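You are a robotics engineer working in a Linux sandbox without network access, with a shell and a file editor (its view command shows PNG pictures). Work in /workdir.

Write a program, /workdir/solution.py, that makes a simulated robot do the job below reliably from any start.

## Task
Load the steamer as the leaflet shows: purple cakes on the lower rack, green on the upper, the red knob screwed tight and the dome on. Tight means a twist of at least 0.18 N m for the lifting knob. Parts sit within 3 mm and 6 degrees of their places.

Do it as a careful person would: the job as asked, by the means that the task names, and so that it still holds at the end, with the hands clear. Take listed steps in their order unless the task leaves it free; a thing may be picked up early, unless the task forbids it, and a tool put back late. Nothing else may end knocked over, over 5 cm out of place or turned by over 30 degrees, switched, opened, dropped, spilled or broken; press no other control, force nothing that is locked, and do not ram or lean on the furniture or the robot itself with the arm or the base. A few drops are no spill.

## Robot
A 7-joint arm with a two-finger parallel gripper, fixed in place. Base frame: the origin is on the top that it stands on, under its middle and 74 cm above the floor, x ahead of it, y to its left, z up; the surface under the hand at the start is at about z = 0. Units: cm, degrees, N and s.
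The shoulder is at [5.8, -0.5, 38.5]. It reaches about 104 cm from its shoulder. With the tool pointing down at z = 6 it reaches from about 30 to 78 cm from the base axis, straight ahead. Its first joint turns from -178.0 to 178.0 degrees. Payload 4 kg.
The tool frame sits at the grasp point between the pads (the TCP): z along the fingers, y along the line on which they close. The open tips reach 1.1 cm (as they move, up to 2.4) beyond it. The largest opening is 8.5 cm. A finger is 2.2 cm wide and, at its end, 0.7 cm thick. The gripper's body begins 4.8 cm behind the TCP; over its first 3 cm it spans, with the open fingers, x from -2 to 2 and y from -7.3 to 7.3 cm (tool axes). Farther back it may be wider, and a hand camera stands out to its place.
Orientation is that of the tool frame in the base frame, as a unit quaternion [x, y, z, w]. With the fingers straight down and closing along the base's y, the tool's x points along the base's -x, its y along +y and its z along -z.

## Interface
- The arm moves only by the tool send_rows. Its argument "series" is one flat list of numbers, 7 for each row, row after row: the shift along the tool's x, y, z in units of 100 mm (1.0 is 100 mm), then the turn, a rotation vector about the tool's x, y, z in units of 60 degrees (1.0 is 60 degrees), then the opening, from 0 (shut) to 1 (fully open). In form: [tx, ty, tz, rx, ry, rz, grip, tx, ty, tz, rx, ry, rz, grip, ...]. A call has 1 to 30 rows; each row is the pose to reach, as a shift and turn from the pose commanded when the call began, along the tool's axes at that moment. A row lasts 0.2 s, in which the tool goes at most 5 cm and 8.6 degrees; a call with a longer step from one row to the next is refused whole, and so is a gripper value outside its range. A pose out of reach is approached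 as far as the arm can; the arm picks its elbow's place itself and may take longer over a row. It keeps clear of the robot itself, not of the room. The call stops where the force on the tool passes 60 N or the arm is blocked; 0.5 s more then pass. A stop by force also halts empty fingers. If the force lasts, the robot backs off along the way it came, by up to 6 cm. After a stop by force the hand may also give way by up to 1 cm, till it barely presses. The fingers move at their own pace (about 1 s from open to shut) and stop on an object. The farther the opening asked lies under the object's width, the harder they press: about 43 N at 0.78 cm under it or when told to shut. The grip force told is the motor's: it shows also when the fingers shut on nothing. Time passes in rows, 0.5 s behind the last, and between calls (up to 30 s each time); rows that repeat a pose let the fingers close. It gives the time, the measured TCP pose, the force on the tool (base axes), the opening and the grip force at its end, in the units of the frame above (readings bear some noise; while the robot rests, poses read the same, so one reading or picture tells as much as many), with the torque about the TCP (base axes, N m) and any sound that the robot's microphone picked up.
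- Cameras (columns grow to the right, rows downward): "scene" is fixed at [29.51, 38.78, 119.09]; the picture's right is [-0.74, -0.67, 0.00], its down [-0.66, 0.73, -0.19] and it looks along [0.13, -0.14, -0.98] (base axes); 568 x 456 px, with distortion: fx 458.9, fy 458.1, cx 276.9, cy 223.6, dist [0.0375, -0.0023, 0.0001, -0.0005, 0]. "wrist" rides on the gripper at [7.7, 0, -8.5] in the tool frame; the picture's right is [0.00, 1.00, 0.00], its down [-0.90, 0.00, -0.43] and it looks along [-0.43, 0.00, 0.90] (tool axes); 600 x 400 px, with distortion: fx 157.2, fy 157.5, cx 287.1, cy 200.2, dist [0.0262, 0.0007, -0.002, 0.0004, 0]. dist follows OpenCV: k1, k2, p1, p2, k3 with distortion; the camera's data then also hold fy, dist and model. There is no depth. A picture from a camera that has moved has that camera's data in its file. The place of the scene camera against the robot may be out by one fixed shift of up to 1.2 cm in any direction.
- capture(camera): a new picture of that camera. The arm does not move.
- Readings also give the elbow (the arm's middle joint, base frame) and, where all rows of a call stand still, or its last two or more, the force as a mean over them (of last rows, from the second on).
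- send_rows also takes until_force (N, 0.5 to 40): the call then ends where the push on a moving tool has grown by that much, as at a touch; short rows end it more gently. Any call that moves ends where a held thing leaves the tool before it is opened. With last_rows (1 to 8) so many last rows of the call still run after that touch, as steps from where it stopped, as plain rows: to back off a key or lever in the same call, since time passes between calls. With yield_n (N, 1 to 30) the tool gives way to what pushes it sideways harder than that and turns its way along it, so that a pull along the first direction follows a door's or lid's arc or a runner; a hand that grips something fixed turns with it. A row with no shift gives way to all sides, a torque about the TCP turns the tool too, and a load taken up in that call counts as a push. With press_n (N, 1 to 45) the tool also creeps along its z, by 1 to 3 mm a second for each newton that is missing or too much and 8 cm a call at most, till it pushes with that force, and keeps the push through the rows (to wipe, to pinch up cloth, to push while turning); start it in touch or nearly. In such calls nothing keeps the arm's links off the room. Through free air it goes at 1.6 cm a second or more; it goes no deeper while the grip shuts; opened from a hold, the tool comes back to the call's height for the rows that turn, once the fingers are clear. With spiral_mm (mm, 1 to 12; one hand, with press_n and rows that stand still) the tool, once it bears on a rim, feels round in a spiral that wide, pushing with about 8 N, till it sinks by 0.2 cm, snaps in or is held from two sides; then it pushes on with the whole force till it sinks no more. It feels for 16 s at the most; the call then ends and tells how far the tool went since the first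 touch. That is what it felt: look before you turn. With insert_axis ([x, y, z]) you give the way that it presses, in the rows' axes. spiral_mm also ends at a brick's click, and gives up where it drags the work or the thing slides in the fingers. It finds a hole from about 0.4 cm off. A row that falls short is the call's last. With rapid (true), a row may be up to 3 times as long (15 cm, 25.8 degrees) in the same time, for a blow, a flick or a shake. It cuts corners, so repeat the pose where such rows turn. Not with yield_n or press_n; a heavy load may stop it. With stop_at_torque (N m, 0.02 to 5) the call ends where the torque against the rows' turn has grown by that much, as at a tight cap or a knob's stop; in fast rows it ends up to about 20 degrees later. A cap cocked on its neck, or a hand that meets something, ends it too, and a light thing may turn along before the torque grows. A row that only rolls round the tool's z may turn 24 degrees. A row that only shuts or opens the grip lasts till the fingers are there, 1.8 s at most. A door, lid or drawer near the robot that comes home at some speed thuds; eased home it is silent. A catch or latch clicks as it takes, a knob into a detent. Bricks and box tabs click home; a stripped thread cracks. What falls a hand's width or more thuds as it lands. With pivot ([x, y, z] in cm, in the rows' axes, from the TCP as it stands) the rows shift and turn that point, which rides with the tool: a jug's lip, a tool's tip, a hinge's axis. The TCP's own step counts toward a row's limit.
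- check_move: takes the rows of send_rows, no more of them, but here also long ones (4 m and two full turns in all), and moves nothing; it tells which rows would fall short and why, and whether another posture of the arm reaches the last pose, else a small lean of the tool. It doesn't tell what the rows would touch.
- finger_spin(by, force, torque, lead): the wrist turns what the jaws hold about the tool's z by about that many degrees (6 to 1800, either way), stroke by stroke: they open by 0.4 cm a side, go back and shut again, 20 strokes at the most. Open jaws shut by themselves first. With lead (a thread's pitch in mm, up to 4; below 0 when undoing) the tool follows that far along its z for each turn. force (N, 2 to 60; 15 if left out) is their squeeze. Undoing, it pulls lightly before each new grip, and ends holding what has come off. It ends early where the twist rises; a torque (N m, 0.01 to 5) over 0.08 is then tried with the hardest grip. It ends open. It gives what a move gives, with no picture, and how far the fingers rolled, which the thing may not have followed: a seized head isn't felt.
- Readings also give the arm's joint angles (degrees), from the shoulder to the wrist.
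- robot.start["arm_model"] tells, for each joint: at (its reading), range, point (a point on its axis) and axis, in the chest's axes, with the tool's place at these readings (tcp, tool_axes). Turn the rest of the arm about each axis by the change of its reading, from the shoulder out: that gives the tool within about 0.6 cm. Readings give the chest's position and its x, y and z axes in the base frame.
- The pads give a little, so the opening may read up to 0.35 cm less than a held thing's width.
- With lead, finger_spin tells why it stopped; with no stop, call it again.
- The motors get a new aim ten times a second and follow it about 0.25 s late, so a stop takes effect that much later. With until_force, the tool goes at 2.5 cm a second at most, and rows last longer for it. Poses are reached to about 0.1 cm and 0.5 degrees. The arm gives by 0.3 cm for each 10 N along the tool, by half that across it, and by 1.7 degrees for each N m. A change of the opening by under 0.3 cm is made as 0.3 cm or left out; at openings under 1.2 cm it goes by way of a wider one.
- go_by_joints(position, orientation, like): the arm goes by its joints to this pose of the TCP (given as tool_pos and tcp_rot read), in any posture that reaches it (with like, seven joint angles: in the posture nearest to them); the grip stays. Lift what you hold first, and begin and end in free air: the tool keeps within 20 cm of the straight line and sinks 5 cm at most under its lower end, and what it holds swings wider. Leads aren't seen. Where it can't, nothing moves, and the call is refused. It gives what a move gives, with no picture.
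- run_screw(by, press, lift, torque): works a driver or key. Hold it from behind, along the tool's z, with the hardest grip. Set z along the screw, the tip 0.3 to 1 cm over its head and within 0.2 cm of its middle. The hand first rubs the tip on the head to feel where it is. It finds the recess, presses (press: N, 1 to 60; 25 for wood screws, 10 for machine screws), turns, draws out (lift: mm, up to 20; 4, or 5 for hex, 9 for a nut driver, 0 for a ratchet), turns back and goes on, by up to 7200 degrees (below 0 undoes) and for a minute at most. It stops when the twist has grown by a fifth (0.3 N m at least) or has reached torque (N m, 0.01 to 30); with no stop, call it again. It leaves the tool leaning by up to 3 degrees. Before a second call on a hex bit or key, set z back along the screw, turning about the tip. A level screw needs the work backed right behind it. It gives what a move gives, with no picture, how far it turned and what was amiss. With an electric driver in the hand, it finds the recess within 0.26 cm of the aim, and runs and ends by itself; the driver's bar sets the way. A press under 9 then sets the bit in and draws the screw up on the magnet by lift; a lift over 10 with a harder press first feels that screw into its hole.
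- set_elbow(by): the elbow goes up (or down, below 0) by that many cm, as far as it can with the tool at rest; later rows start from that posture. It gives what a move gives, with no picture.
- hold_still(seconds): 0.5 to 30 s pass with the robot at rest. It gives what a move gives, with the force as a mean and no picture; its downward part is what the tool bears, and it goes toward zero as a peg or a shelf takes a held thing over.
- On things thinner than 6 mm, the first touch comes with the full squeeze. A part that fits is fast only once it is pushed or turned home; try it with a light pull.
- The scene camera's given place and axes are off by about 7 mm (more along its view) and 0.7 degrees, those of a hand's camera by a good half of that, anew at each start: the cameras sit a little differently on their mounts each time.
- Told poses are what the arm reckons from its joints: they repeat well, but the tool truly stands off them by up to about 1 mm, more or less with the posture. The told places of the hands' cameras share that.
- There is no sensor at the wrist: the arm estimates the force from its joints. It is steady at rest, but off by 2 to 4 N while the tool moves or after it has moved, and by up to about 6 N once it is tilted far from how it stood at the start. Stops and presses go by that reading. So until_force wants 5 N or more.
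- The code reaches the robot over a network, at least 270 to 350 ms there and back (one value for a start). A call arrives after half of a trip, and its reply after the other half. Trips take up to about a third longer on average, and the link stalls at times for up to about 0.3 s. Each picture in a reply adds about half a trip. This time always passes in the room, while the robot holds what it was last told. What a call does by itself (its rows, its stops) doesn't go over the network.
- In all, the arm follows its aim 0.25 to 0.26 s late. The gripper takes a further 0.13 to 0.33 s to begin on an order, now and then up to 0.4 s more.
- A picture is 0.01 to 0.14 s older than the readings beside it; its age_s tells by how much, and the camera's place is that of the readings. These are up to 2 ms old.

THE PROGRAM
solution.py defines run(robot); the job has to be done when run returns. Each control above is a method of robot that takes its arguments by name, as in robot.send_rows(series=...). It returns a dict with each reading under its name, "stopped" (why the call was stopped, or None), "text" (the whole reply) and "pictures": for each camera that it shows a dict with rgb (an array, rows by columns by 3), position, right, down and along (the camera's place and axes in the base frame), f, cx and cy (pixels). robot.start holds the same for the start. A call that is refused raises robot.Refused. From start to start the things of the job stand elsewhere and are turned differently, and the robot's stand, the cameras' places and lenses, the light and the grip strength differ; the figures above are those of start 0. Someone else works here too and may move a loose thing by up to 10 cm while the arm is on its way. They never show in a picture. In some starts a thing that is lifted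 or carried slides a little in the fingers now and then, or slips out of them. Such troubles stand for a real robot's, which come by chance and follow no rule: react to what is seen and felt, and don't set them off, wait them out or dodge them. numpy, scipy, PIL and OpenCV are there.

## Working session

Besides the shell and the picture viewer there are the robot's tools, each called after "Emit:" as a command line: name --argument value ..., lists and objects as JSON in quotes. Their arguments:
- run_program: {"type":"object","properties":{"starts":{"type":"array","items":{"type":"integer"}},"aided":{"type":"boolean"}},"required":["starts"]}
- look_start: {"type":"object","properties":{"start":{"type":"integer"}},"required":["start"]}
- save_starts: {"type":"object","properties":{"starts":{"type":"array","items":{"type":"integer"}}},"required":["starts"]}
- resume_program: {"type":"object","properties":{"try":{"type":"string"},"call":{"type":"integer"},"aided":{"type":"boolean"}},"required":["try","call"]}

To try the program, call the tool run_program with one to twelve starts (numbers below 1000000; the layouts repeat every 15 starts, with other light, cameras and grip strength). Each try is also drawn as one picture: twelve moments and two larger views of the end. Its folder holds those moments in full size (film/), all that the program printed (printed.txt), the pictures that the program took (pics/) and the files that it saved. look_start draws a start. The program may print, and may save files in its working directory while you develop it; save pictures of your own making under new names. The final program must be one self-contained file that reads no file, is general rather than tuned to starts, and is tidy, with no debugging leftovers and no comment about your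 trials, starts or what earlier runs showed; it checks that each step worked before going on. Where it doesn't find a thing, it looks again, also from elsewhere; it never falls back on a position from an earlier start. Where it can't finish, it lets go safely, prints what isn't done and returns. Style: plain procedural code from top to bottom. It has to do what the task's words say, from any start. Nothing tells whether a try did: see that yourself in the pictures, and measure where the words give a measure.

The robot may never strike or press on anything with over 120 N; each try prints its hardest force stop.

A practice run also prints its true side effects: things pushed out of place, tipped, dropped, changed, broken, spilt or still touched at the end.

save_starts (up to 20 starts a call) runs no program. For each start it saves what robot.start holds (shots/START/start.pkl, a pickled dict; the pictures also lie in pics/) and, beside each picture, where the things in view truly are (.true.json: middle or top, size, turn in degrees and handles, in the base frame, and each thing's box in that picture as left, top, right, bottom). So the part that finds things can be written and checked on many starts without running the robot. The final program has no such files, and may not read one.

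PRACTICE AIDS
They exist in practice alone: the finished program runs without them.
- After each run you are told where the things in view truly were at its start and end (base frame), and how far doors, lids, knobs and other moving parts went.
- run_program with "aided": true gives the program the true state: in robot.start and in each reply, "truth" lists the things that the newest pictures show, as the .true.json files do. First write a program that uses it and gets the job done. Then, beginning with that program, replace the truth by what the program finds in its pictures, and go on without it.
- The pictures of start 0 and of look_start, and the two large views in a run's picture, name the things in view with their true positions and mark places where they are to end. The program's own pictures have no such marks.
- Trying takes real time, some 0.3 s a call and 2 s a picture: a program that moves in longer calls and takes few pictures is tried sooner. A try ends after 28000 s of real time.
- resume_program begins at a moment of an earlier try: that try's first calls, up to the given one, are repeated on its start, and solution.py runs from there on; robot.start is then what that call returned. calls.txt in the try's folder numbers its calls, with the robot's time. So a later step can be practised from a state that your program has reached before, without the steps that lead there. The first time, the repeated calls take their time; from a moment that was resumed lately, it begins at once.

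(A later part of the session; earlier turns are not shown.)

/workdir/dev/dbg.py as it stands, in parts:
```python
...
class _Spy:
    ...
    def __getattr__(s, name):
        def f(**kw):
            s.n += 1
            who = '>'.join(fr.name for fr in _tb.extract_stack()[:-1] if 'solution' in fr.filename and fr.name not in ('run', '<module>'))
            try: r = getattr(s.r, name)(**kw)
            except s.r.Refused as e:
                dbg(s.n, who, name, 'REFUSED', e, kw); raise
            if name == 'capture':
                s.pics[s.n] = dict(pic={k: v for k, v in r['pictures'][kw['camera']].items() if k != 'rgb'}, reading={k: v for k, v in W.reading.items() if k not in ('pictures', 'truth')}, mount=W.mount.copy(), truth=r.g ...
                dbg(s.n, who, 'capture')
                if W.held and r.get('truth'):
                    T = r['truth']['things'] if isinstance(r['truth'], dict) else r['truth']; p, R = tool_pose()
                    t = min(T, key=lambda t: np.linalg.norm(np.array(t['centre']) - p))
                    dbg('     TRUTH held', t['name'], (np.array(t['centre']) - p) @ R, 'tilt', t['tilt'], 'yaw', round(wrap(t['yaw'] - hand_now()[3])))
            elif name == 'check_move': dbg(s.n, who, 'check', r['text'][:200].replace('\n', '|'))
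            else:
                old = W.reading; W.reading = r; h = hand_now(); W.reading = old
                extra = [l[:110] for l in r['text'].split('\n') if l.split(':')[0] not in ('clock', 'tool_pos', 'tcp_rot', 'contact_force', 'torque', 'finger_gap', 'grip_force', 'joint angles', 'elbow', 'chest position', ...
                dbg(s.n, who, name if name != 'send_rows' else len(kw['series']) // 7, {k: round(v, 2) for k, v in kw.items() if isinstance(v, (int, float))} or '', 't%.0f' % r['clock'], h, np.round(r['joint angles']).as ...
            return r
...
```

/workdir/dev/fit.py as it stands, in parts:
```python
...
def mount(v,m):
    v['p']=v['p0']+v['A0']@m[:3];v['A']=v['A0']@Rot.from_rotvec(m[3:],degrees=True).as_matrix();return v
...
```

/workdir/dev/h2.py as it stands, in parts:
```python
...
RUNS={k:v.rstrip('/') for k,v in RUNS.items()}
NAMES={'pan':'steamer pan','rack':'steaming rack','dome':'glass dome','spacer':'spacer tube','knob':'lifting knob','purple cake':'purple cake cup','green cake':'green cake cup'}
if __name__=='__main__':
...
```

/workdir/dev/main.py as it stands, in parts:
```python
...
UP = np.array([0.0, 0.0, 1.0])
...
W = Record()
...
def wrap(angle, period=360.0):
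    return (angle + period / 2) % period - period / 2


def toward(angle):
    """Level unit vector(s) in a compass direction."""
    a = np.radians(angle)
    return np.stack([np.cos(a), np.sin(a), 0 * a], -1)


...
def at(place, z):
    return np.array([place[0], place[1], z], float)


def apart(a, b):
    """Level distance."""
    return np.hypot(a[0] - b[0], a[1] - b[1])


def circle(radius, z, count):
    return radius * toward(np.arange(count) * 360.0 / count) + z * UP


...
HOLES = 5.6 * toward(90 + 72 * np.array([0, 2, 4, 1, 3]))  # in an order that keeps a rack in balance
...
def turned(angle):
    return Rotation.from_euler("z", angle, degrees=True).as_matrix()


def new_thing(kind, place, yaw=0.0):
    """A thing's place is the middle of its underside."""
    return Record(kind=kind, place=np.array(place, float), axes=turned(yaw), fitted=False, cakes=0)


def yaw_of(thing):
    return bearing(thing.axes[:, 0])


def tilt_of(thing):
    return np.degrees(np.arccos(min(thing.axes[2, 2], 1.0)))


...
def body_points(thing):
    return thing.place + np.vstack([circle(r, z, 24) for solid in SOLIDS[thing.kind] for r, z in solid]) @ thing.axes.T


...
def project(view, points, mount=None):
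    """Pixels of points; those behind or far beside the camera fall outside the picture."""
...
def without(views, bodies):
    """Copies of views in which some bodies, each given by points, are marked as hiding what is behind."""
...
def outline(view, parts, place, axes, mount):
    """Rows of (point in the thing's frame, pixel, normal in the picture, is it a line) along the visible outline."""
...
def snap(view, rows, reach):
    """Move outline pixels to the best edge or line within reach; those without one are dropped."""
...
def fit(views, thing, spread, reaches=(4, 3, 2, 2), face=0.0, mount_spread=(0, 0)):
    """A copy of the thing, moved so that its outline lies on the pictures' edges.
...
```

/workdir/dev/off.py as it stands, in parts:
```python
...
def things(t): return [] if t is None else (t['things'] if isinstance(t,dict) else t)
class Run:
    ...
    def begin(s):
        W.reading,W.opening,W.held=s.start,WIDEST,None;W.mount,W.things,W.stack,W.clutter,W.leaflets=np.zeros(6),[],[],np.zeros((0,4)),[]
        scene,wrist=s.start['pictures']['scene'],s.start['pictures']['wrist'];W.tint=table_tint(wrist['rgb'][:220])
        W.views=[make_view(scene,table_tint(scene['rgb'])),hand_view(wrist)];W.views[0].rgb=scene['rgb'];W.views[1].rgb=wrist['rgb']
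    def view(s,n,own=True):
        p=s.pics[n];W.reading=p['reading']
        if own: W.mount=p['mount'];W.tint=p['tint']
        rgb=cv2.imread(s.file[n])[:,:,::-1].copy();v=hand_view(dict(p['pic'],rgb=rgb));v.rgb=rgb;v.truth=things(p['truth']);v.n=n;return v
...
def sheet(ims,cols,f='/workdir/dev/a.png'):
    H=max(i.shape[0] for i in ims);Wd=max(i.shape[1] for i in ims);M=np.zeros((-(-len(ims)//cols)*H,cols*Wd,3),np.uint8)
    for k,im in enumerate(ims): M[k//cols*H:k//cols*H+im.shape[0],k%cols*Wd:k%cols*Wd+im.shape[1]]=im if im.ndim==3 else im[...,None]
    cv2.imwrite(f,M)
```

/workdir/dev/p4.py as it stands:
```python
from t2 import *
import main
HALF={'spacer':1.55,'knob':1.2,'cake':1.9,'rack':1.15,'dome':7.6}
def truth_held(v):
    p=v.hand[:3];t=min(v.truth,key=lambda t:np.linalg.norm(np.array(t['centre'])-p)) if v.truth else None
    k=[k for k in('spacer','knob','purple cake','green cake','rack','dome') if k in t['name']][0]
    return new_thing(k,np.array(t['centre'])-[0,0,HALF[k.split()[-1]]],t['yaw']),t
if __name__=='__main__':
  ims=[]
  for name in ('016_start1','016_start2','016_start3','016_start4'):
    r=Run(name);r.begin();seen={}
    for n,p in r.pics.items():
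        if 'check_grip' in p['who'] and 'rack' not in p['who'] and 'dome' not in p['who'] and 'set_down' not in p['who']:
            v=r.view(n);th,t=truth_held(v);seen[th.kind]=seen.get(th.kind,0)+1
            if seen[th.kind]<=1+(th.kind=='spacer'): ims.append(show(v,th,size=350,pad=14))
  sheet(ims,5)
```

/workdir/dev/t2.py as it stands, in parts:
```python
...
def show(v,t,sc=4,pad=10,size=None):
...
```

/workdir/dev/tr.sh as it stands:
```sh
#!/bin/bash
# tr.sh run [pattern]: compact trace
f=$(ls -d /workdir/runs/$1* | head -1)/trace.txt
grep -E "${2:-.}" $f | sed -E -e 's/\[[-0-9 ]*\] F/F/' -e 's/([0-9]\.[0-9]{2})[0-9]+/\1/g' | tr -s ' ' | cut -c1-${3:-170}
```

```bash
cd /workdir; for s in 016_start1 016_start3; do echo $s; dev/tr.sh $s 'TRUTH held|^seated|^grip' 100 | sed 's/ TRUTH held//; s/ cake cup//' | awk '{printf "%s%s", $0, (/^seated/?"\n":" | ")}'; done
```

```text
016_start1
 spacer tube [-0.25 0.03 2.7 ] tilt 0 yaw 146 | grip spacer [-0.46 -0. 4.2 ] [-0.14 -0.02 0.29] 0.21 0.0 0.86 |  spacer tube [-0.1 0.05 2.68] tilt 0 yaw -67 |  spacer tube [-0.07 -0.01 2.63] tilt 0 yaw -68 | grip spacer [-0.07 -0. 4.25] [-0.23 -0.02 0.27] 0.33 0.0 0.72 | seated [-0.01 0.01 0.3 ] 0.34
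 steaming rack [-0.06 -0.01 2.24] tilt 0 yaw -145 | grip rack [-0.36 0. 3.38] [-0. -0. 0.02] 0.36 -0.23 0.94 |  steaming rack [0.09 0.03 2.27] tilt 0 yaw -157 | grip rack [-0.04 -0. 3.45] [-0.05 -0.02 0.04] 0.49 -1.79 0.90 |  steaming rack [ 0.04 -0.03 2.35] tilt 0 yaw -157 |  steaming rack [ 0.09 -0.03 2.21] tilt 1 yaw -157 | grip rack [-0.09 -0.02 3.49] [ 0.07 0. -0.14] 0.62 0.13 0.78 |  steaming rack [0.09 0.03 2.26] tilt 0 yaw -157 | grip rack [-0.03 -0.01 3.34] [-0.03 -0.01 0.1 ] 1.49 -0.33 0.71 |  purple [0. 0.04 1.53] tilt 0 yaw 30 |  purple [0.01 0.03 1.56] tilt 0 yaw 30 | grip purple cake [-0.02 0. 3.48] [-0.09 0.01 0.07] 0.25 0.0 0.79 | seated [-0.08 0.09 -0.04] 6.77 0.9
 purple [-0.08 0.05 1.5 ] tilt 0 yaw -154 |  purple [0. 0.05 1.5 ] tilt 0 yaw -154 | grip purple cake [-0.09 0. 3.5 ] [-0.02 -0.01 0.01] 0.13 0.0 0.80 | seated [ 0.02 -0.06 -0.01] 0.58 0.92
 purple [ 0.03 -0.01 1.6 ] tilt 0 yaw 60 |  purple [0.02 0.05 1.57] tilt 0 yaw 60 | grip purple cake [-0.05 -0. 3.53] [-0.06 0.01 0.05] 0.16 0.0 0.80 | seated [ 0.02 0.05 -0.07] -1.23 0.92
 purple [-0.06 -0.05 1.54] tilt 0 yaw 77 | grip purple cake [-0.35 -0. 3.4 ] [-0.04 -0.04 0.06] 0.20 0.0 0.93 |  purple [-0.05 0.03 1.52] tilt 0 yaw -53 |  purple [-0.01 0.05 1.54] tilt 0 yaw -54 | grip purple cake [-0.03 0. 3.51] [-0.02 0.06 0.08] 0.19 0.0 0.68 | seated [-0.02 -0.01 -0.03] -2.60 0.95
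 purple [0.05 0.04 1.43] tilt 0 yaw -72 | grip purple cake [-0.61 -0. 3.23] [ 0.09 0.01 -0.11] 0.38 0.0 0.89 |  purple [0.16 0.07 1.43] tilt 0 yaw -113 |  purple [ 0.19 -0.01 1.45] tilt 0 yaw -113 | grip purple cake [ 0. -0. 3.39] [ 0.03 -0.01 0.04] 0.22 0.0 0.81 | seated [ 0.03 -0.02 -0.03] 0.63 0.91
 spacer tube [0.09 0.02 2.6 ] tilt 0 yaw -130 |  spacer tube [ 0.14 -0.02 2.62] tilt 0 yaw -130 | grip spacer [ 0.04 -0. 4.17] [-0.02 0.02 0.23] 0.34 0.0 0.69 | seated [ 0.03 -0.03 -0.39] 0.91
 steaming rack [ 0.21 -0.08 2.2 ] tilt 0 yaw -158 | grip rack [ 0.03 -0. 3.38] [ 0.02 -0.04 0.03] 0.39 0.70 0.89 |  steaming rack [ 0.19 -0.01 2.18] tilt 0 yaw -158 |  steaming rack [ 0.13 -0.03 2.15] tilt 0 yaw -159 | grip rack [ 0.05 -0.04 3.41] [ 0.01 0.02 -0.11] 0.23 0.09 0.88 |  steaming rack [ 0.18 -0.11 2.23] tilt 0 yaw -158 | grip rack [ 0.06 -0.02 3.3 ] [-0.02 -0.04 0.09] 0.04 -0.10 0.84 |  green [-0.11 0. 1.55] tilt 0 yaw -134 |  green [-0.08 0.04 1.58] tilt 0 yaw -133 | grip green cake [-0.12 -0. 3.42] [-0.03 0.02 0.12] 0.16 0.0 0.76 | seated [ 0.02 -0.01 -0.02] 0.20 0.77
 green [ 0.24 -0.03 1.53] tilt 0 yaw -60 | grip green cake [-0.72 -0. 3.07] [ 0.08 0.01 -0.05] 0.43 0.0 0.92 |  green [0.08 0.04 1.57] tilt 0 yaw -100 |  green [0.13 0.02 1.43] tilt 0 yaw -99 | grip green cake [ 0.07 -0. 3.41] [ 0.14 0.06 -0.01] 0.27 0.0 0.59 | seated [-0.07 -0.07 0.1 ] 0.31 0.74
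 green [-0.02 -0.02 1.03] tilt 0 yaw 101 |  green [-0.09 0.04 1.09] tilt 0 yaw 101 | grip green cake [-0.07 -0. 3.44] [-0.08 0.04 -0.35] 0.00 0.0 0.68 | seated [-0.03 -0.02 0. ] 2.71 0.88
 green [ 0.04 -0. 1.52] tilt 0 yaw -81 | grip green cake [-1.22 -0. 2.96] [ 0.18 0. -0.19] 0.41 0.0 0.9 |  green [0.12 0.01 1.49] tilt 0 yaw -90 |  green [0.01 0.03 1.5 ] tilt 0 yaw -98 | grip green cake [-0.03 0. 3.43] [-0.02 0.06 0.14] 0.19 0.0 0.70 | seated [-0.06 0.01 0.02] -8.65 0.80
 green [-0.04 0.04 1.59] tilt 0 yaw -157 |  green [-0.04 -0.01 1.61] tilt 0 yaw -157 | grip green cake [-0.06 0. 3.51] [ 0.06 -0.01 -0.03] 0.45 0.0 0.6 | seated [ 0.02 -0.01 0.02] 0.13 0.59
 lifting knob [-0.03 -0.09 2.4 ] tilt 0 yaw -65 |  lifting knob [-0.05 -0.04 2.49] tilt 0 yaw -65 | grip knob [0.02 0. 3.65] [-0.16 0.02 0.24] 0.32 0.0 0.77 |  glass dome [-0.03 -0.05 7.48] tilt 0 yaw -131 | grip dome [ 0.04 -0. 15.1 ] [-0.31 0. 0.48] 0.39 0.0 0.89 | 016_start3
 spacer tube [ 0.07 -0.08 2.63] tilt 0 yaw -95 |  spacer tube [ 0.04 -0.06 2.59] tilt 0 yaw -96 | grip spacer [ 0.08 -0. 4.14] [-0.15 0.03 0.27] 0.67 0.0 0.77 | seated [0.01 0.05 0.27] 0.41
 steaming rack [ 0.01 -0.15 2.15] tilt 0 yaw -158 | grip rack [-0.32 -0. 3.29] [ 0.05 0.02 -0.04] 0.18 2.31 0.93 |  steaming rack [ 0.13 -0.1 2.25] tilt 0 yaw -168 | grip rack [-0.02 0. 3.36] [0.03 0.03 0.02] 0.50 0.15 0.92 |  steaming rack [ 0.03 -0.13 2.22] tilt 0 yaw -167 |  steaming rack [ 0.07 -0.05 2.23] tilt 0 yaw -167 | grip rack [0.02 0.03 3.38] [-0.07 -0.05 -0.01] 0.32 0.17 0.82 |  steaming rack [ 0.1 -0.06 2.21] tilt 0 yaw -167 | grip rack [-0.05 -0.02 3.37] [ 0.03 0.01 -0.06] 1.25 0.04 0.74 |  purple [0.01 0.02 1.56] tilt 0 yaw 148 |  purple [0.01 0.09 1.53] tilt 0 yaw 149 | grip purple cake [-0.02 0. 3.48] [-0.03 0.03 -0.08] 0.40 0.0 0.89 | seated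 [-0. -0.02 -0. ] -2.27 0.86
 purple [-0.04 -0.05 1.61] tilt 0 yaw 116 |  purple [-0.05 0.02 1.63] tilt 0 yaw 115 | grip purple cake [ 0.02 -0. 3.56] [-0.06 0.05 0.05] 0.28 0.0 0.81 | seated [-0.07 0.02 -0.01] 0.66 0.90
 purple [ 0.08 -0.07 1.6 ] tilt 0 yaw 92 |  purple [ 0.07 -0.09 1.55] tilt 0 yaw 91 | grip purple cake [ 0.09 -0. 3.49] [-0.01 -0.04 0. ] 0.11 0.0 0.85 | seated [0.05 0. 0.05] -0.73 0.96
 purple [ 0.02 -0.02 1.48] tilt 0 yaw -117 |  purple [-0.03 -0.07 1.48] tilt 0 yaw -117 | grip purple cake [-0. -0. 3.47] [-0.02 -0.02 -0.05] 0.35 0.0 0.81 | seated [-0.01 0.02 -0.03] 0.07 0.92
 purple [-0.13 -0.09 1.4 ] tilt 0 yaw 169 | grip purple cake [-1.43 0. 2.95] [-0.07 -0.02 0.07] 0.09 0.0 0.85 |  purple [0.03 0.12 1.58] tilt 1 yaw 158 |  purple [0.02 0.11 1.45] tilt 1 yaw 159 | grip purple cake [0.01 0. 3.47] [-0. 0.07 -0.09] 0.09 0.0 0.87 | seated [-0. -0.06 -0.02] -0.47 0.93
 spacer tube [-0.05 0.01 2.66] tilt 1 yaw -140 |  spacer tube [-0.05 -0.08 2.64] tilt 0 yaw -140 | grip spacer [-0.02 0. 4.17] [ 0.72 -0.02 -0.56] 0.05 0.0 0.71 | seated [-0.01 0.01 -0.19] 0.91
 steaming rack [ 0.15 -0.13 2.27] tilt 0 yaw -171 | grip rack [-0.02 0. 3.36] [ 0.03 -0.03 0.06] 0.29 0.17 0.87 |  steaming rack [ 0.15 -0.07 2.27] tilt 0 yaw -168 |  steaming rack [ 0.09 -0.03 2.2 ] tilt 0 yaw -168 | grip rack [ 0.01 -0.03 3.42] [-0.01 0.05 -0.05] 0.22 3.13 0.81 |  steaming rack [ 0.17 -0.09 2.17] tilt 0 yaw -168 | grip rack [-0. 0.01 3.37] [ 0.06 -0.05 -0.01] 0.35 -0.07 0.82 |  steaming rack [ 0.14 -0.09 2.25] tilt 0 yaw -168 | grip rack [ 0.06 -0.03 3.36] [ 0.01 0.03 -0.01] 0.34 -0.06 0.82 |  green [-0.12 -0.07 1.61] tilt 0 yaw 107 | grip green cake [-0.42 -0. 3.51] [-0.03 0.02 0.01] 0.14 0.0 0.77 |  green [0.04 0.04 1.51] tilt 0 yaw -22 |  green [0. 0.01 1.53] tilt 0 yaw -22 | grip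 green cake [-0.01 0. 3.5 ] [ 0.06 0.07 -0.03] 0.25 0.0 0.72 | seated [0.01 0.02 0.06] -2.37 0.96
 green [ 0.07 -0.01 1.52] tilt 0 yaw -166 |  green [ 0.06 -0.04 1.47] tilt 0 yaw -166 | grip green cake [0.02 0. 3.44] [ 0.02 -0.01 0.03] 0.37 0.0 0.77 | seated [0.06 0.03 0.03] -1.30 0.78
 green [ 0.03 -0.05 1.37] tilt 1 yaw -144 | grip green cake [-1.28 -0. 3.02] [ 0.27 0.05 -0.34] 0.34 0.0 0.94 |  green [ 0.08 -0.02 1.52] tilt 0 yaw -157 |  green [ 0.08 -0.02 1.44] tilt 0 yaw -156 | grip green cake [ 0.15 -0. 3.4 ] [-0.01 0. -0.04] 0.12 0.0 0.81 | seated [-0. 0.06 -0.13] -0.21 0.76
 green [ 0.46 -0.02 1.37] tilt 0 yaw -161 | grip green cake [-0.87 -0. 2.68] [ 0.18 0.03 -0.09] 0.41 0.0 0.95 |  green [ 0.08 -0.01 1.6 ] tilt 0 yaw -171 |  green [0.02 0.02 1.55] tilt 0 yaw -171 | grip green cake [-0.04 -0. 3.51] [ 0.04 0.05 -0.07] 0.03 0.0 0.79 | seated [-0.05 0.03 0.05] 1.01 0.79
 green [-0.05 -0.07 1.57] tilt 0 yaw -138 | grip green cake [ 0.27 -0. 3.47] [-0.05 -0.03 0.02] 0.32 0.0 0.8 |  green [0.04 0.06 1.47] tilt 0 yaw -178 |  green [-0.02 0.02 1.59] tilt 0 yaw -178 | grip green cake [-0.05 0. 3.51] [ 0.04 0.01 -0.05] 0.36 0.0 0.69 | seated [-0.02 0.01 0.07] 1.35 0.85
 lifting knob [-0.13 0.02 2.39] tilt 0 yaw 147 |  lifting knob [-0.1 -0.06 2.4 ] tilt 0 yaw 146 | grip knob [0.01 0. 3.6 ] [-0.03 -0.01 0.05] 0.38 0.0 0.82 |  glass dome [-0.2 -0.07 7.82] tilt 0 yaw 149 | grip dome [-0.12 0. 15.24] [-0.29 0.01 0.62] 0.21 0.0 0.91 | 
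```

```bash
cd /workdir; for s in 015_start0 016_start1 016_start2 016_start3 016_start4; do echo $s; dev/tr.sh $s '^inspect' 100 | awk '{gsub(/[\[\]]/," "); printf "%s %.2f %.2f t%.1f y%.1f q%.2f | ", substr($2,1,1),$6,$7,$9,$10,$11} END {print ""}'; done
```

```text
015_start0
p -0.00 -0.02 t0.0 y-0.5 q0.83 | p 0.00 -0.02 t0.0 y-0.7 q0.85 | p 0.01 -0.04 t0.0 y0.0 q0.97 | r 0.04 -0.04 t1.0 y0.3 q0.61 | r -0.01 -0.01 t0.9 y0.4 q0.75 | r -0.00 -0.01 t1.4 y0.4 q0.87 | r 0.01 0.03 t1.5 y0.4 q0.77 | r -0.00 -0.02 t0.8 y0.5 q0.70 | r -0.03 0.00 t0.5 y0.5 q0.74 | r -0.03 0.02 t0.7 y0.7 q0.48 | r 0.05 -0.06 t0.6 y0.3 q0.60 | r 0.10 0.13 t2.9 y-1.0 q0.48 | r 0.06 0.05 t3.3 y-1.8 q0.67 | r 0.03 -0.01 t4.2 y-1.6 q0.41 | r -0.00 -0.03 t4.0 y-2.1 q0.57 | r -0.01 0.00 t3.7 y-2.1 q0.43 | r -0.10 -0.03 t1.0 y-2.3 q0.82 | r 0.02 0.00 t0.2 y35.9 q0.87 | r -0.02 0.02 t0.2 y35.9 q0.84 | r -0.01 -0.01 t0.1 y36.0 q0.83 | r 0.00 -0.01 t0.2 y35.9 q0.84 | r -0.00 -0.01 t0.2 y35.9 q0.84 | r 0.01 0.03 t0.3 y-36.0 q0.84 | r 0.02 -0.03 t0.6 y35.7 q0.84 | r -0.01 -0.01 t0.8 y35.8 q0.83 | r -0.00 0.00 t0.6 y35.9 q0.87 | r 0.03 0.00 t0.9 y35.4 q0.86 | r -0.01 -0.03 t1.1 y34.9 q0.81 | r 0.02 0.05 t1.1 y35.1 q0.86 | r -0.01 -0.00 t0.9 y35.1 q0.97 | 
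016_start1
p -0.02 0.04 t0.0 y-0.4 q0.85 | p -0.03 0.03 t0.0 y-0.3 q0.85 | p -0.05 0.04 t0.0 y0.1 q0.97 | r 0.01 -0.05 t1.0 y-0.3 q0.48 | r -0.02 -0.00 t1.5 y-0.2 q0.49 | r 0.02 -0.00 t1.8 y-0.1 q0.56 | r 0.00 -0.01 t1.9 y-0.1 q0.57 | r 0.02 0.00 t1.6 y0.4 q0.48 | r 0.00 -0.00 t1.4 y0.3 q0.47 | r -0.01 0.02 t1.0 y0.4 q0.53 | r 0.00 0.03 t0.2 y0.5 q0.63 | r 0.00 -0.05 t0.5 y0.5 q0.60 | r 0.01 0.02 t0.7 y0.5 q0.58 | r -0.04 -0.02 t0.9 y0.5 q0.58 | r 0.03 0.02 t0.5 y0.5 q0.60 | r 0.01 0.02 t0.8 y0.4 q0.56 | r -0.00 -0.01 t0.5 y0.6 q0.74 | r 0.03 0.03 t0.6 y-35.7 q0.81 | r -0.01 -0.00 t0.5 y-35.6 q0.84 | r -0.00 -0.02 t0.1 y-35.6 q0.84 | r -0.01 -0.03 t0.1 y-35.6 q0.81 | r -0.00 -0.02 t0.4 y-35.2 q0.76 | r -0.03 0.01 t0.3 y-35.3 q0.71 | r 0.02 0.01 t0.2 y-35.3 q0.75 | r 0.01 0.01 t0.5 y-35.2 q0.76 | r -0.04 -0.01 t0.6 y-35.0 q0.75 | r -0.01 0.03 t0.7 y-35.2 q0.73 | r 0.02 -0.06 t0.7 y-35.2 q0.72 | r -0.01 0.02 t1.1 y-35.2 q0.73 | r -0.01 -0.02 t1.1 y-35.5 q0.71 | 
016_start2
p -0.02 -0.05 t0.0 y-0.3 q0.85 | p -0.03 -0.05 t0.0 y-0.3 q0.84 | p -0.03 -0.06 t0.0 y-0.0 q0.96 | r 0.01 -0.12 t0.9 y-0.4 q0.61 | r 0.02 -0.00 t0.8 y-0.5 q0.63 | r -0.03 0.02 t0.5 y-0.2 q0.62 | r 0.00 0.02 t0.5 y-0.3 q0.72 | r 0.01 -0.02 t0.3 y-0.1 q0.61 | r 0.02 -0.02 t0.4 y-0.0 q0.71 | r 0.03 0.00 t1.0 y0.0 q0.54 | r -0.06 0.06 t1.4 y-0.1 q0.60 | r 0.02 -0.03 t0.9 y-0.0 q0.63 | r 0.00 -0.03 t0.8 y0.0 q0.66 | r 0.02 0.02 t0.5 y0.1 q0.58 | r -0.00 -0.00 t0.5 y0.1 q0.66 | r -0.01 -0.01 t0.7 y0.1 q0.61 | r 0.02 0.01 t0.5 y0.3 q0.70 | r 0.03 0.05 t0.2 y35.9 q0.80 | r -0.05 -0.00 t0.2 y35.8 q0.81 | r -0.01 0.01 t0.1 y-35.6 q0.82 | r -0.00 0.01 t0.1 y-35.6 q0.81 | r -0.02 0.03 t0.4 y35.9 q0.80 | r 0.01 -0.04 t0.2 y36.0 q0.79 | r 0.02 0.04 t0.5 y-35.5 q0.66 | r 0.00 -0.02 t0.6 y-35.4 q0.67 | r 0.00 0.04 t0.8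 y-35.5 q0.65 | r -0.00 -0.03 t0.8 y-35.7 q0.72 | r 0.00 0.00 t0.7 y-35.6 q0.73 | r 0.01 0.05 t0.9 y-35.7 q0.74 | r -0.01 -0.00 t0.6 y-36.0 q0.75 | 
016_start3
p -0.03 -0.02 t0.0 y-0.2 q0.80 | p -0.03 0.00 t0.0 y-0.1 q0.77 | p -0.04 0.02 t0.0 y0.1 q0.62 | r -0.00 -0.10 t1.0 y0.7 q0.66 | r 0.01 0.02 t1.0 y0.7 q0.64 | r 0.02 0.00 t2.2 y0.4 q0.68 | r -0.01 0.03 t2.2 y0.4 q0.82 | r -0.02 0.02 t0.7 y0.4 q0.72 | r -0.01 -0.02 t0.9 y0.5 q0.70 | r 0.03 0.00 t1.0 y0.7 q0.61 | r -0.00 -0.01 t1.1 y0.9 q0.55 | r -0.01 0.01 t0.8 y0.6 q0.63 | r 0.00 0.01 t1.2 y0.7 q0.66 | r -0.04 -0.03 t0.9 y0.5 q0.63 | r 0.03 -0.01 t1.2 y0.6 q0.62 | r -0.01 0.00 t0.8 y0.6 q0.64 | r 0.02 0.04 t0.9 y0.8 q0.66 | r 0.03 0.06 t0.3 y-35.6 q0.80 | r -0.00 -0.03 t0.1 y-35.6 q0.84 | r 0.01 0.04 t0.3 y-35.7 q0.85 | r -0.00 0.01 t0.2 y-35.7 q0.83 | r 0.01 -0.03 t0.0 y-35.6 q0.82 | r -0.02 -0.00 t0.2 y-35.7 q0.82 | r 0.01 0.02 t0.3 y-35.7 q0.79 | r 0.02 0.01 t0.3 y-35.6 q0.78 | r -0.02 -0.01 t0.4 y-35.8 q0.73 | r 0.01 0.01 t0.5 y-35.9 q0.74 | r -0.01 0.02 t0.3 y-35.9 q0.74 | r -0.01 -0.01 t0.2 y-35.8 q0.76 | r 0.05 -0.01 t0.4 y-36.0 q0.77 | 
016_start4
p 0.00 -0.01 t0.0 y-0.0 q0.80 | p 0.02 -0.01 t0.0 y0.3 q0.82 | p -0.01 0.01 t0.0 y0.9 q0.97 | r 0.00 -0.03 t1.2 y-0.2 q0.64 | r 0.03 0.01 t1.2 y-0.2 q0.62 | r -0.02 0.02 t0.9 y-0.5 q0.62 | r -0.03 0.01 t0.8 y-0.7 q0.63 | r -0.02 -0.01 t0.2 y-0.8 q0.60 | r 0.03 -0.02 t0.5 y-0.6 q0.66 | r -0.01 0.02 t0.5 y-0.5 q0.65 | r 0.03 0.00 t0.7 y-0.6 q0.67 | r 0.01 0.00 t0.2 y-1.4 q0.68 | r -0.03 0.00 t0.1 y-1.5 q0.63 | r 0.04 0.01 t0.2 y-1.2 q0.61 | r 0.00 0.00 t1.8 y-1.3 q0.72 | r -0.03 -0.01 t0.4 y-1.3 q0.63 | r -0.01 0.01 t0.4 y-1.4 q0.73 | r 0.05 0.02 t0.2 y-36.0 q0.86 | r -0.02 -0.02 t0.3 y-36.0 q0.85 | r -0.01 0.04 t0.4 y-36.0 q0.80 | r 0.03 -0.00 t0.6 y35.9 q0.83 | r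 -0.02 -0.02 t0.2 y-35.9 q0.81 | r 0.02 0.03 t0.1 y-35.9 q0.83 | r 0.02 -0.02 t0.5 y-35.6 q0.75 | r 0.01 -0.01 t0.5 y-35.6 q0.74 | r -0.02 0.01 t0.4 y35.5 q0.74 | r -0.00 0.02 t0.5 y35.5 q0.74 | r -0.00 -0.02 t0.4 y35.5 q0.73 | r -0.01 -0.02 t0.5 y35.4 q0.75 | r 0.00 -0.01 t0.3 y35.3 q0.72 | 
```

```bash
cd /workdir/dev; cat > p6.py <<'E'
from p4 import *
import re
for name in ('015_start0','016_start4'):
    r=Run(name);r.begin();T=open(r.d+'/trace.txt').read()
    m=re.search(r'^pan \d \[(.*?)\] (\S+)',T,re.M);c=[float(x) for x in m.group(1).split()];py=float(m.group(2))
    for n,p in r.pics.items():
        if 'inspect' in p['who']:
            R=[t for t in things(p['truth']) if 'rack' in t['name'] and apart(t['centre'],c)<1 and t['centre'][2]<7]
            if R: print(n,p['who'].split('>')[1][5:],'y%.0f t%d z%.1f'%(wrap(R[0]['yaw']-py,72),R[0]['tilt'],R[0]['centre'][2]),end=' | ')
    print()
E
python3 p6.py; cd ..; dev/tr.sh 015_start0 'load_cake>(lower_to|leave>let_go)' 150 | head -10
```

```text
112 ct y-36 t0 z5.9 | 125 ct y-36 t0 z5.9 | 134 ct y-36 t2 z5.9 | 145 ct y-36 t2 z5.9 | 154 ct y-36 t0 z5.9 | 166 ct y-36 t0 z5.9 | 175 ct y-36 t0 z5.9 | 191 ct y-36 t0 z5.9 | 200 ct y-36 t0 z5.9 | 226 ct y-36 t0 z5.9 | 235 ct y-36 t0 z5.9 | 248 _on_rod y-36 t0 z5.9 | 257 ct y-36 t0 z5.9 | 269 _on_rod y-36 t0 z5.9 | 279 ct y-36 t0 z5.9 | 290 ct y-36 t0 z5.9 | 299 ct y-36 t0 z5.9 | 329 ct y-36 t0 z5.9 | 339 ct y-36 t0 z5.9 | 350 ct y-36 t0 z5.9 | 359 ct y-36 t0 z5.9 | 385 ct y-36 t0 z5.9 | 394 ct y-36 t0 z5.9 | 423 ct y-36 t0 z5.9 | 432 ct y-36 t0 z5.9 | 443 rod y-36 t0 z5.9 | 457 ct y-36 t0 z5.8 | 
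137 rack y36 t0 z5.9 | 164 cake y36 t0 z5.9 | 173 cake y36 t1 z5.9 | 206 cake y36 t1 z5.9 | 215 cake y36 t0 z5.9 | 227 cake y36 t0 z5.9 | 236 cake y36 t0 z5.9 | 270 cake y36 t0 z5.9 | 280 cake y35 t0 z5.9 | 292 cake y35 t0 z5.9 | 301 cake y35 t0 z5.9 | 312 spacer y35 t0 z5.9 | 321 spacer y35 t0 z5.9 | 335 rack y35 t0 z5.9 | 345 rack y35 t0 z5.9 | 356 cake y35 t0 z5.9 | 365 cake y35 t0 z5.9 | 376 cake y35 t0 z5.9 | 385 cake y35 t0 z5.9 | 410 cake y35 t0 z5.9 | 419 cake y35 t0 z5.9 | 435 cake y35 t0 z5.9 | 444 cake y35 t0 z5.9 | 456 cake y35 t0 z5.9 | 465 cake y35 t0 z5.9 | 494 _knob y35 t0 z5.9 | 509 _knob y35 t0 z5.8 | 
130 load_cake>lower_to>shift 6 {'until_force': 6} t251 [ 51.41 12.78 7.25 -17.94 0.45] F [0.0, 0.0, -0.4] 4.67 16.8 
131 load_cake>leave>let_go>set_fingers 1 t252 [ 51.4 12.77 7.26 -17.94 0.45] F [0.2, 0.0, -0.2] 5.63 0.0 
150 load_cake>lower_to>shift 6 {'until_force': 6} t286 [ 49.85 2.31 7.37 -77.66 -0.32] F [1.5, 0.0, -0.4] 4.61 20.6 
151 load_cake>leave>let_go>set_fingers 1 t288 [ 49.78 2.29 7.33 -77.66 -0.34] F [1.5, 0.2, 0.4] 5.6 0.1 
171 load_cake>lower_to>shift 6 {'until_force': 6} t324 [57.33 9.88 7.29 92.27 -0.16] F [0.5, 0.2, -0.4] 4.67 17.2 
172 load_cake>leave>let_go>set_fingers 1 t325 [57.32 9.88 7.3 92.27 -0.16] F [0.7, 0.3, 0.0] 5.63 0.1 
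196 load_cake>lower_to>shift 6 {'until_force': 6} t370 [46.8 8.06 7.33 58.67 0.21] F [0.9, -2.3, 0.7] 4.64 20.6 
197 load_cake>leave>let_go>set_fingers 1 t372 [46.79 8.05 7.34 59.23 0.21] F [1.0, -0.5, -0.2] 5.6 0.1 
231 load_cake>lower_to>shift 7 {'until_force': 6} t434 [56.26 3.27 7.14 71.7 -0.39] F [1.2, -0.5, 0.3] 4.67 20.6 
232 load_cake>leave>let_go>set_fingers 1 t435 [56.27 3.28 7.16 71.7 -0.39] F [1.4, -0.4, 0.4] 5.63 0.0 
```

```bash
cd /workdir/dev; cat > p7.py <<'E'
from p4 import *
import re
def paninfo(r):
    T=open(r.d+'/trace.txt').read();m=re.search(r'^pan \d \[(.*?)\] (\S+)',T,re.M);return np.array([float(x) for x in m.group(1).split()]),float(m.group(2))
def rack_views(name):
    r=Run(name);r.begin();c,py=paninfo(r)
    for n,p in r.pics.items():
        if 'inspect' in p['who']:
            T=things(p['truth']);R=sorted([t for t in T if 'rack' in t['name'] and apart(t['centre'],c)<1 and t['centre'][2]<12],key=lambda t:t['centre'][2])
            if not R: continue
            v=r.view(n);R=R[-1];up=R['centre'][2]>8
            rack=new_thing('rack',at(c,10.1 if up else 4.7),py+36*up);rack.cakes=sum(('green' if up else 'purple') in t['name'] and apart(t['centre'],c)<7 and t['centre'][2]<12 for t in T)
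            if W.reading['grip_force']>3: v2=without([v],[body_points(truth_held(v)[0])])[0]
            else: v2=v
            yield v2,rack,wrap(R['yaw']+36-yaw_of(rack),72),R['tilt']
if __name__=='__main__':
    ims=[]
    for v,rack,y,t in rack_views('015_start0'):
        if v.n in(112,175,200,226,235,248):
            f=fit([v],rack,(.05,.05,0,1,1,3));print(v.n,rack.cakes,y,t,wrap(yaw_of(f)-yaw_of(rack)),tilt_of(f));ims.append(show(v,rack,size=580,pad=20))
    sheet(ims,3)
E
python3 p7.py
```

```text
112 0 0.00698608729325656 0 0.6741355628156498 0.8519591950298632
175 3 0.00698608729325656 0 -0.3737050743246755 0.5437816383358189
200 4 0.00698608729325656 0 -0.3143139086990061 0.4263542734732591
226 4 0.00698608729325656 0 1.2156110757174474 0.8475956378772928
235 5 0.00698608729325656 0 -1.4731289896454882 0.16274003654272634
248 5 0.00698608729325656 0 -0.9213369219474146 0.850086109158357
```

View /workdir/dev/a.png

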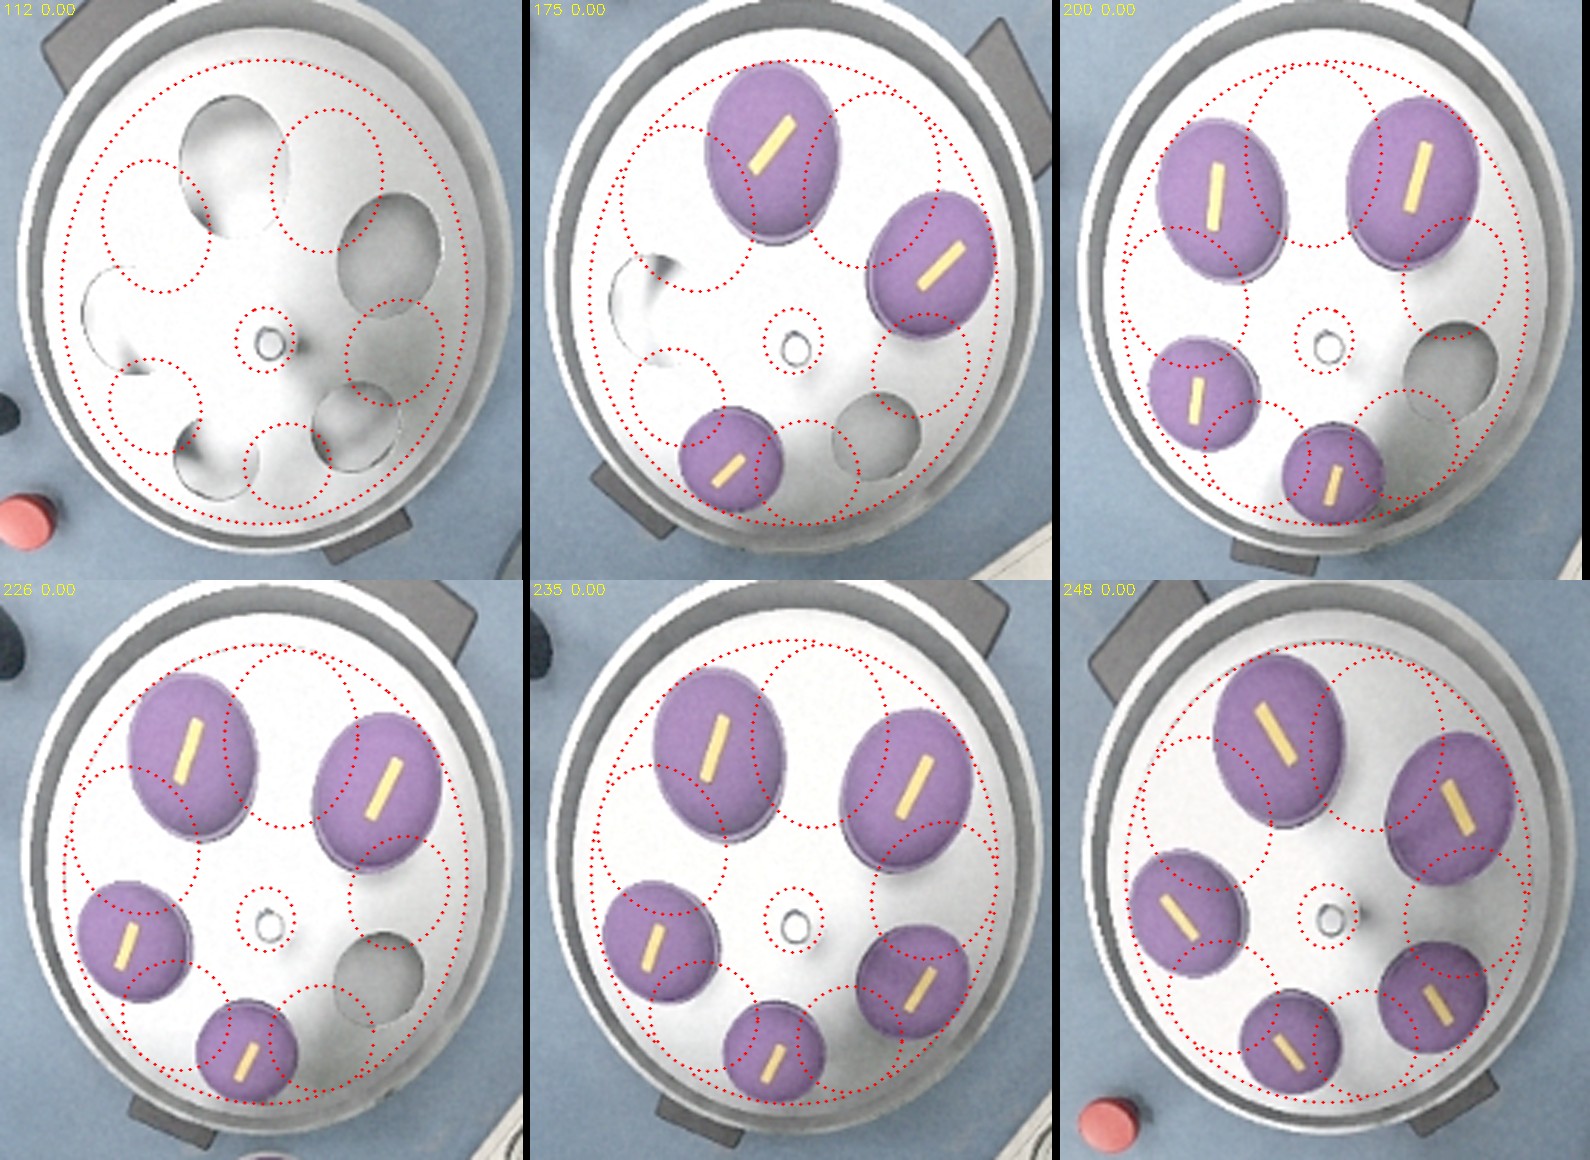

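```bash
cd /workdir/dev; cat > p7.py <<'E'
from p4 import *
import re
def paninfo(r):
    T=open(r.d+'/trace.txt').read();m=re.search(r'^pan \d \[(.*?)\] (\S+)',T,re.M);return np.array([float(x) for x in m.group(1).split()]),float(m.group(2))
def rack_views(name):
    r=Run(name);r.begin();c,py=paninfo(r)
    for n,p in r.pics.items():
        if 'inspect' in p['who']:
            T=things(p['truth']);R=sorted([t for t in T if 'rack' in t['name'] and apart(t['centre'],c)<1 and t['centre'][2]<12],key=lambda t:t['centre'][2])
            if not R: continue
            v=r.view(n);R=R[-1];up=R['centre'][2]>8
            C=[t['centre'] for t in T if('green' if up else 'purple') in t['name'] and apart(t['centre'],c)<7 and t['centre'][2]<12]
            opts=[new_thing('rack',at(c,10.1 if up else 4.7),R['yaw']+72*k) for k in range(5)]
            rack=min(opts,key=lambda o:sum(min(apart(o.place+o.axes@h,x) for x in C) for h in HOLES[:len(C)]));rack.cakes=len(C)
            if W.reading['grip_force']>3: v2=without([v],[body_points(truth_held(v)[0])])[0]
            else: v2=v
            yield v2,rack,R['tilt'],c,py
if __name__=='__main__':
    ims=[]
    for name in ('015_start0','016_start1','016_start2','016_start3','016_start4'):
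      E=[];Q=[]
      for v,rack,t,c,py in rack_views(name):
        e=[]
        for sp in ((.05,.05,0,1,1,3),(.05,.05,0,0,0,3),(.02,.02,0,.15,.15,3)):
            f=fit([v],rack,sp);e+=[wrap(yaw_of(f)-yaw_of(rack)),tilt_of(f),f.quality]
            if name=='015_start0' and v.n in(112,175,200,226,235,248) and sp[3]==1: ims.append(show(v,f,size=580,pad=20))
        E.append(e+[rack.place[2]>8])
        g=fit(without([v],[body_points(rack)]),new_thing('pan',c,45 if name!='016_start1' else 0),(.3,.3,0,0,0,1));Q.append([*(g.place-c)[:2],g.quality])
      E=np.array(E)
      for up in (0,1): print(name,up,'rms',np.sqrt((E[E[:,-1]==up,:-1]**2).mean(0)),'max',abs(E[E[:,-1]==up,:-1]).max(0))
      print('   pan',np.min(Q,0),np.max(Q,0))
    sheet(ims,3)
E
python3 p7.py
```

```text
015_start0 0 rms [0.31 0.85 0.7  0.33 0.   0.68 0.32 0.14 0.68] max [0.4  1.4  0.82 0.54 0.   0.8  0.51 0.3  0.8 ]
015_start0 1 rms [0.27 0.46 0.81 0.36 0.   0.79 0.33 0.21 0.8 ] max [0.37 0.77 0.87 0.48 0.   0.87 0.41 0.31 0.87]
   pan [-0.27 -0.26  0.  ] [0.31 0.31 0.9 ]
016_start1 0 rms [0.22 1.15 0.57 0.2  0.   0.54 0.19 0.14 0.55] max [0.43 1.89 0.73 0.44 0.   0.74 0.4  0.29 0.73]
016_start1 1 rms [0.31 0.62 0.77 0.28 0.   0.74 0.27 0.23 0.76] max [0.58 1.14 0.85 0.56 0.   0.84 0.58 0.44 0.85]
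   pan [-0.29 -0.15  0.  ] [0.32 0.07 0.9 ]
016_start2 0 rms [0.72 0.74 0.64 0.74 0.   0.63 0.68 0.15 0.62] max [1.03 1.38 0.73 0.95 0.   0.72 0.93 0.25 0.73]
016_start2 1 rms [0.25 0.54 0.76 0.26 0.   0.75 0.27 0.17 0.75] max [0.43 0.92 0.83 0.44 0.   0.83 0.48 0.25 0.83]
   pan [-0.28 -0.23  0.  ] [0.22 0.27 0.96]
016_start3 0 rms [0.32 1.23 0.67 0.26 0.   0.62 0.25 0.2  0.63] max [0.59 2.26 0.83 0.53 0.   0.7  0.45 0.38 0.72]
016_start3 1 rms [0.13 0.31 0.8  0.11 0.   0.79 0.11 0.14 0.79] max [0.26 0.51 0.86 0.31 0.   0.85 0.27 0.27 0.85]
   pan [-0.22 -0.19  0.  ] [0.22 0.17 0.97]
016_start4 0 rms [0.33 0.88 0.66 0.31 0.   0.65 0.31 0.11 0.65] max [0.58 2.18 0.74 0.58 0.   0.73 0.58 0.21 0.73]
016_start4 1 rms [0.46 0.41 0.79 0.45 0.   0.78 0.44 0.12 0.78] max [0.73 0.63 0.86 0.7  0.   0.86 0.69 0.17 0.86]
   pan [-0.19 -0.26  0.  ] [0.25 0.28 0.95]
```

```bash
cd /workdir/dev; cat > p5.py <<'E'
from p4 import *
from scipy.optimize import least_squares
def collect(names=('015_start0','016_start1','016_start2','016_start3','016_start4')):
  D={}
  for name in names:
    r=Run(name);r.begin()
    for n,p in r.pics.items():
        if ('check_grip' in p['who'] or 'pick>look' in p['who']):
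            v=r.view(n)
            if not v.truth: continue
            th,t=truth_held(v)
            if t['tilt']<1 and apart(th.place,v.hand)<4 and abs(v.hand[4])<3: D.setdefault(th.kind.split()[-1],[]).append((v,th,W.mount.copy(),'check_grip' in p['who']))
  return D
def box(l,w,z0,z1): return np.array([(x,y,z) for x in(-l,l) for y in(-w,w) for z in(z0,z1)])
def rings(*rz): return np.vstack([circle(a,z,48) for a,z in rz])
if __name__=='__main__':
  D=collect()
  M={'spacer':(lambda p:[rings((p[0],0),(p[1],2.9),(p[2],3.1))],[1.1,1.1,1.0]),
     'knob':(lambda p:[rings((p[0],0),(p[0],1.0)),rings((p[1],p[2]),(p[3],2.2),(p[4],2.4))],[1.08,1.58,1.35,1.58,1.43]),
     'cake':(lambda p:[rings((p[0],0),(1.95,1.5)),rings((p[1],p[2]),(p[3],2.5),(p[4],3.15),(1.45,3.52),(.75,3.75)),box(p[5],p[6],p[7]-.08,p[7])],[1.7,2.33,1.6,2.33,1.95,.9,.2,3.85])}
  for kind,(mk,p0) in M.items():
    p0=np.array(p0);p=p0.copy();DD=D[kind][:80]
    for reach in (3,2,2):
        E=[]
        for v,t,m,h in DD:
            rows=snap(v,outline(v,[(x,1) for x in mk(p)],t.place,t.axes,m),reach)
            sup=np.array([(rows[:,5:7]@project(v,t.place+x@t.axes.T,m).T).max(1)-(rows[:,5:7]*project(v,t.place+rows[:,:3]@t.axes.T,m)).sum(1) for x in mk(p)])
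            E.append((rows,abs(sup).argmin(0)))
        def res(q):
            out=[];ps=mk(q)
            for (v,t,m,h),(rows,idx) in zip(DD,E):
                o=np.zeros(len(rows))
                for i,x in enumerate(ps):
                    px=project(v,t.place+x@t.axes.T,m);k=idx==i
                    o[k]=(rows[k,5:7]@px.T).max(1)-(rows[k,5:7]*rows[k,3:5]).sum(1)
                out.append(o*(2 if h else 1))
            return np.concatenate(out+[(q-p0)*20])
        s=least_squares(res,p,loss='soft_l1',f_scale=.7,max_nfev=8);p=s.x
    print(kind,len(DD),p,np.median(abs(s.fun)))
    main.shape=lambda t:[(x,1) for x in mk(p)];errs={0:[],1:[]}
    for v,t,m,h in DD:
        W.mount=m;f=fit([v],t,(.3,.05,.3,0,5,5*(kind=='cake')) if h else (1,1,0,0,0,5*(kind=='cake')),(4,3,2,2),v.hand[3]);errs[h].append(np.r_[(f.place+2*f.axes[:,2]-t.place-2*UP)@turned(v.hand[3]),f.axes[:,2]@toward(v.hand[3])*57,wrap(yaw_of(f)-yaw_of(t)),f.quality])
    for h in (0,1): print('  held' if h else '  table',np.mean(errs[h],0),np.std(errs[h],0),np.min(errs[h],0),np.max(errs[h],0))
E
time python3 p5.py
```

```text
spacer 20 [1.1  1.1  0.94] 0.6747021160505255
  table [-0.    0.03 -0.    0.    0.    0.88] [0.05 0.08 0.   0.   0.   0.03] [-0.1  -0.1  -0.    0.    0.    0.84] [ 0.07  0.17 -0.    0.    0.    0.92]
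  held [-0.01  0.01 -0.01 -0.39  0.    0.72] [0.04 0.05 0.04 1.04 0.01 0.06] [-0.08 -0.07 -0.07 -1.77 -0.01  0.61] [0.06 0.09 0.04 1.57 0.01 0.78]
knob 10 [1.11 1.29 0.49 1.57 1.44] 0.6387896417328136
  table [ 0.05 -0.   -0.    0.    0.    0.81] [0.04 0.05 0.   0.   0.   0.04] [-0.01 -0.09 -0.    0.    0.    0.76] [0.09 0.04 0.   0.   0.   0.88]
  held [ 0.07 -0.    0.05  1.26 -0.    0.67] [0.09 0.03 0.13 0.26 0.   0.06] [-0.05 -0.05 -0.12  0.86 -0.01  0.55] [0.16 0.03 0.26 1.57 0.   0.71]
cake 80 [1.7  2.21 1.16 2.38 1.9  0.9  0.17 3.85] 0.7708965791147762
  table [-0.03  0.04 -0.    0.    0.2   0.81] [0.04 0.07 0.   0.   0.67 0.07] [-0.12 -0.09 -0.    0.   -0.97  0.62] [0.06 0.24 0.   0.   1.99 0.93]
  held [-0.    0.02 -0.01  0.05  0.04  0.82] [0.09 0.05 0.07 0.98 0.88 0.06] [-0.19 -0.06 -0.14 -2.12 -1.3   0.69] [0.19 0.13 0.12 1.86 2.29 0.91]
real	0m12.649s
user	0m11.796s
sys	0m2.255s
```

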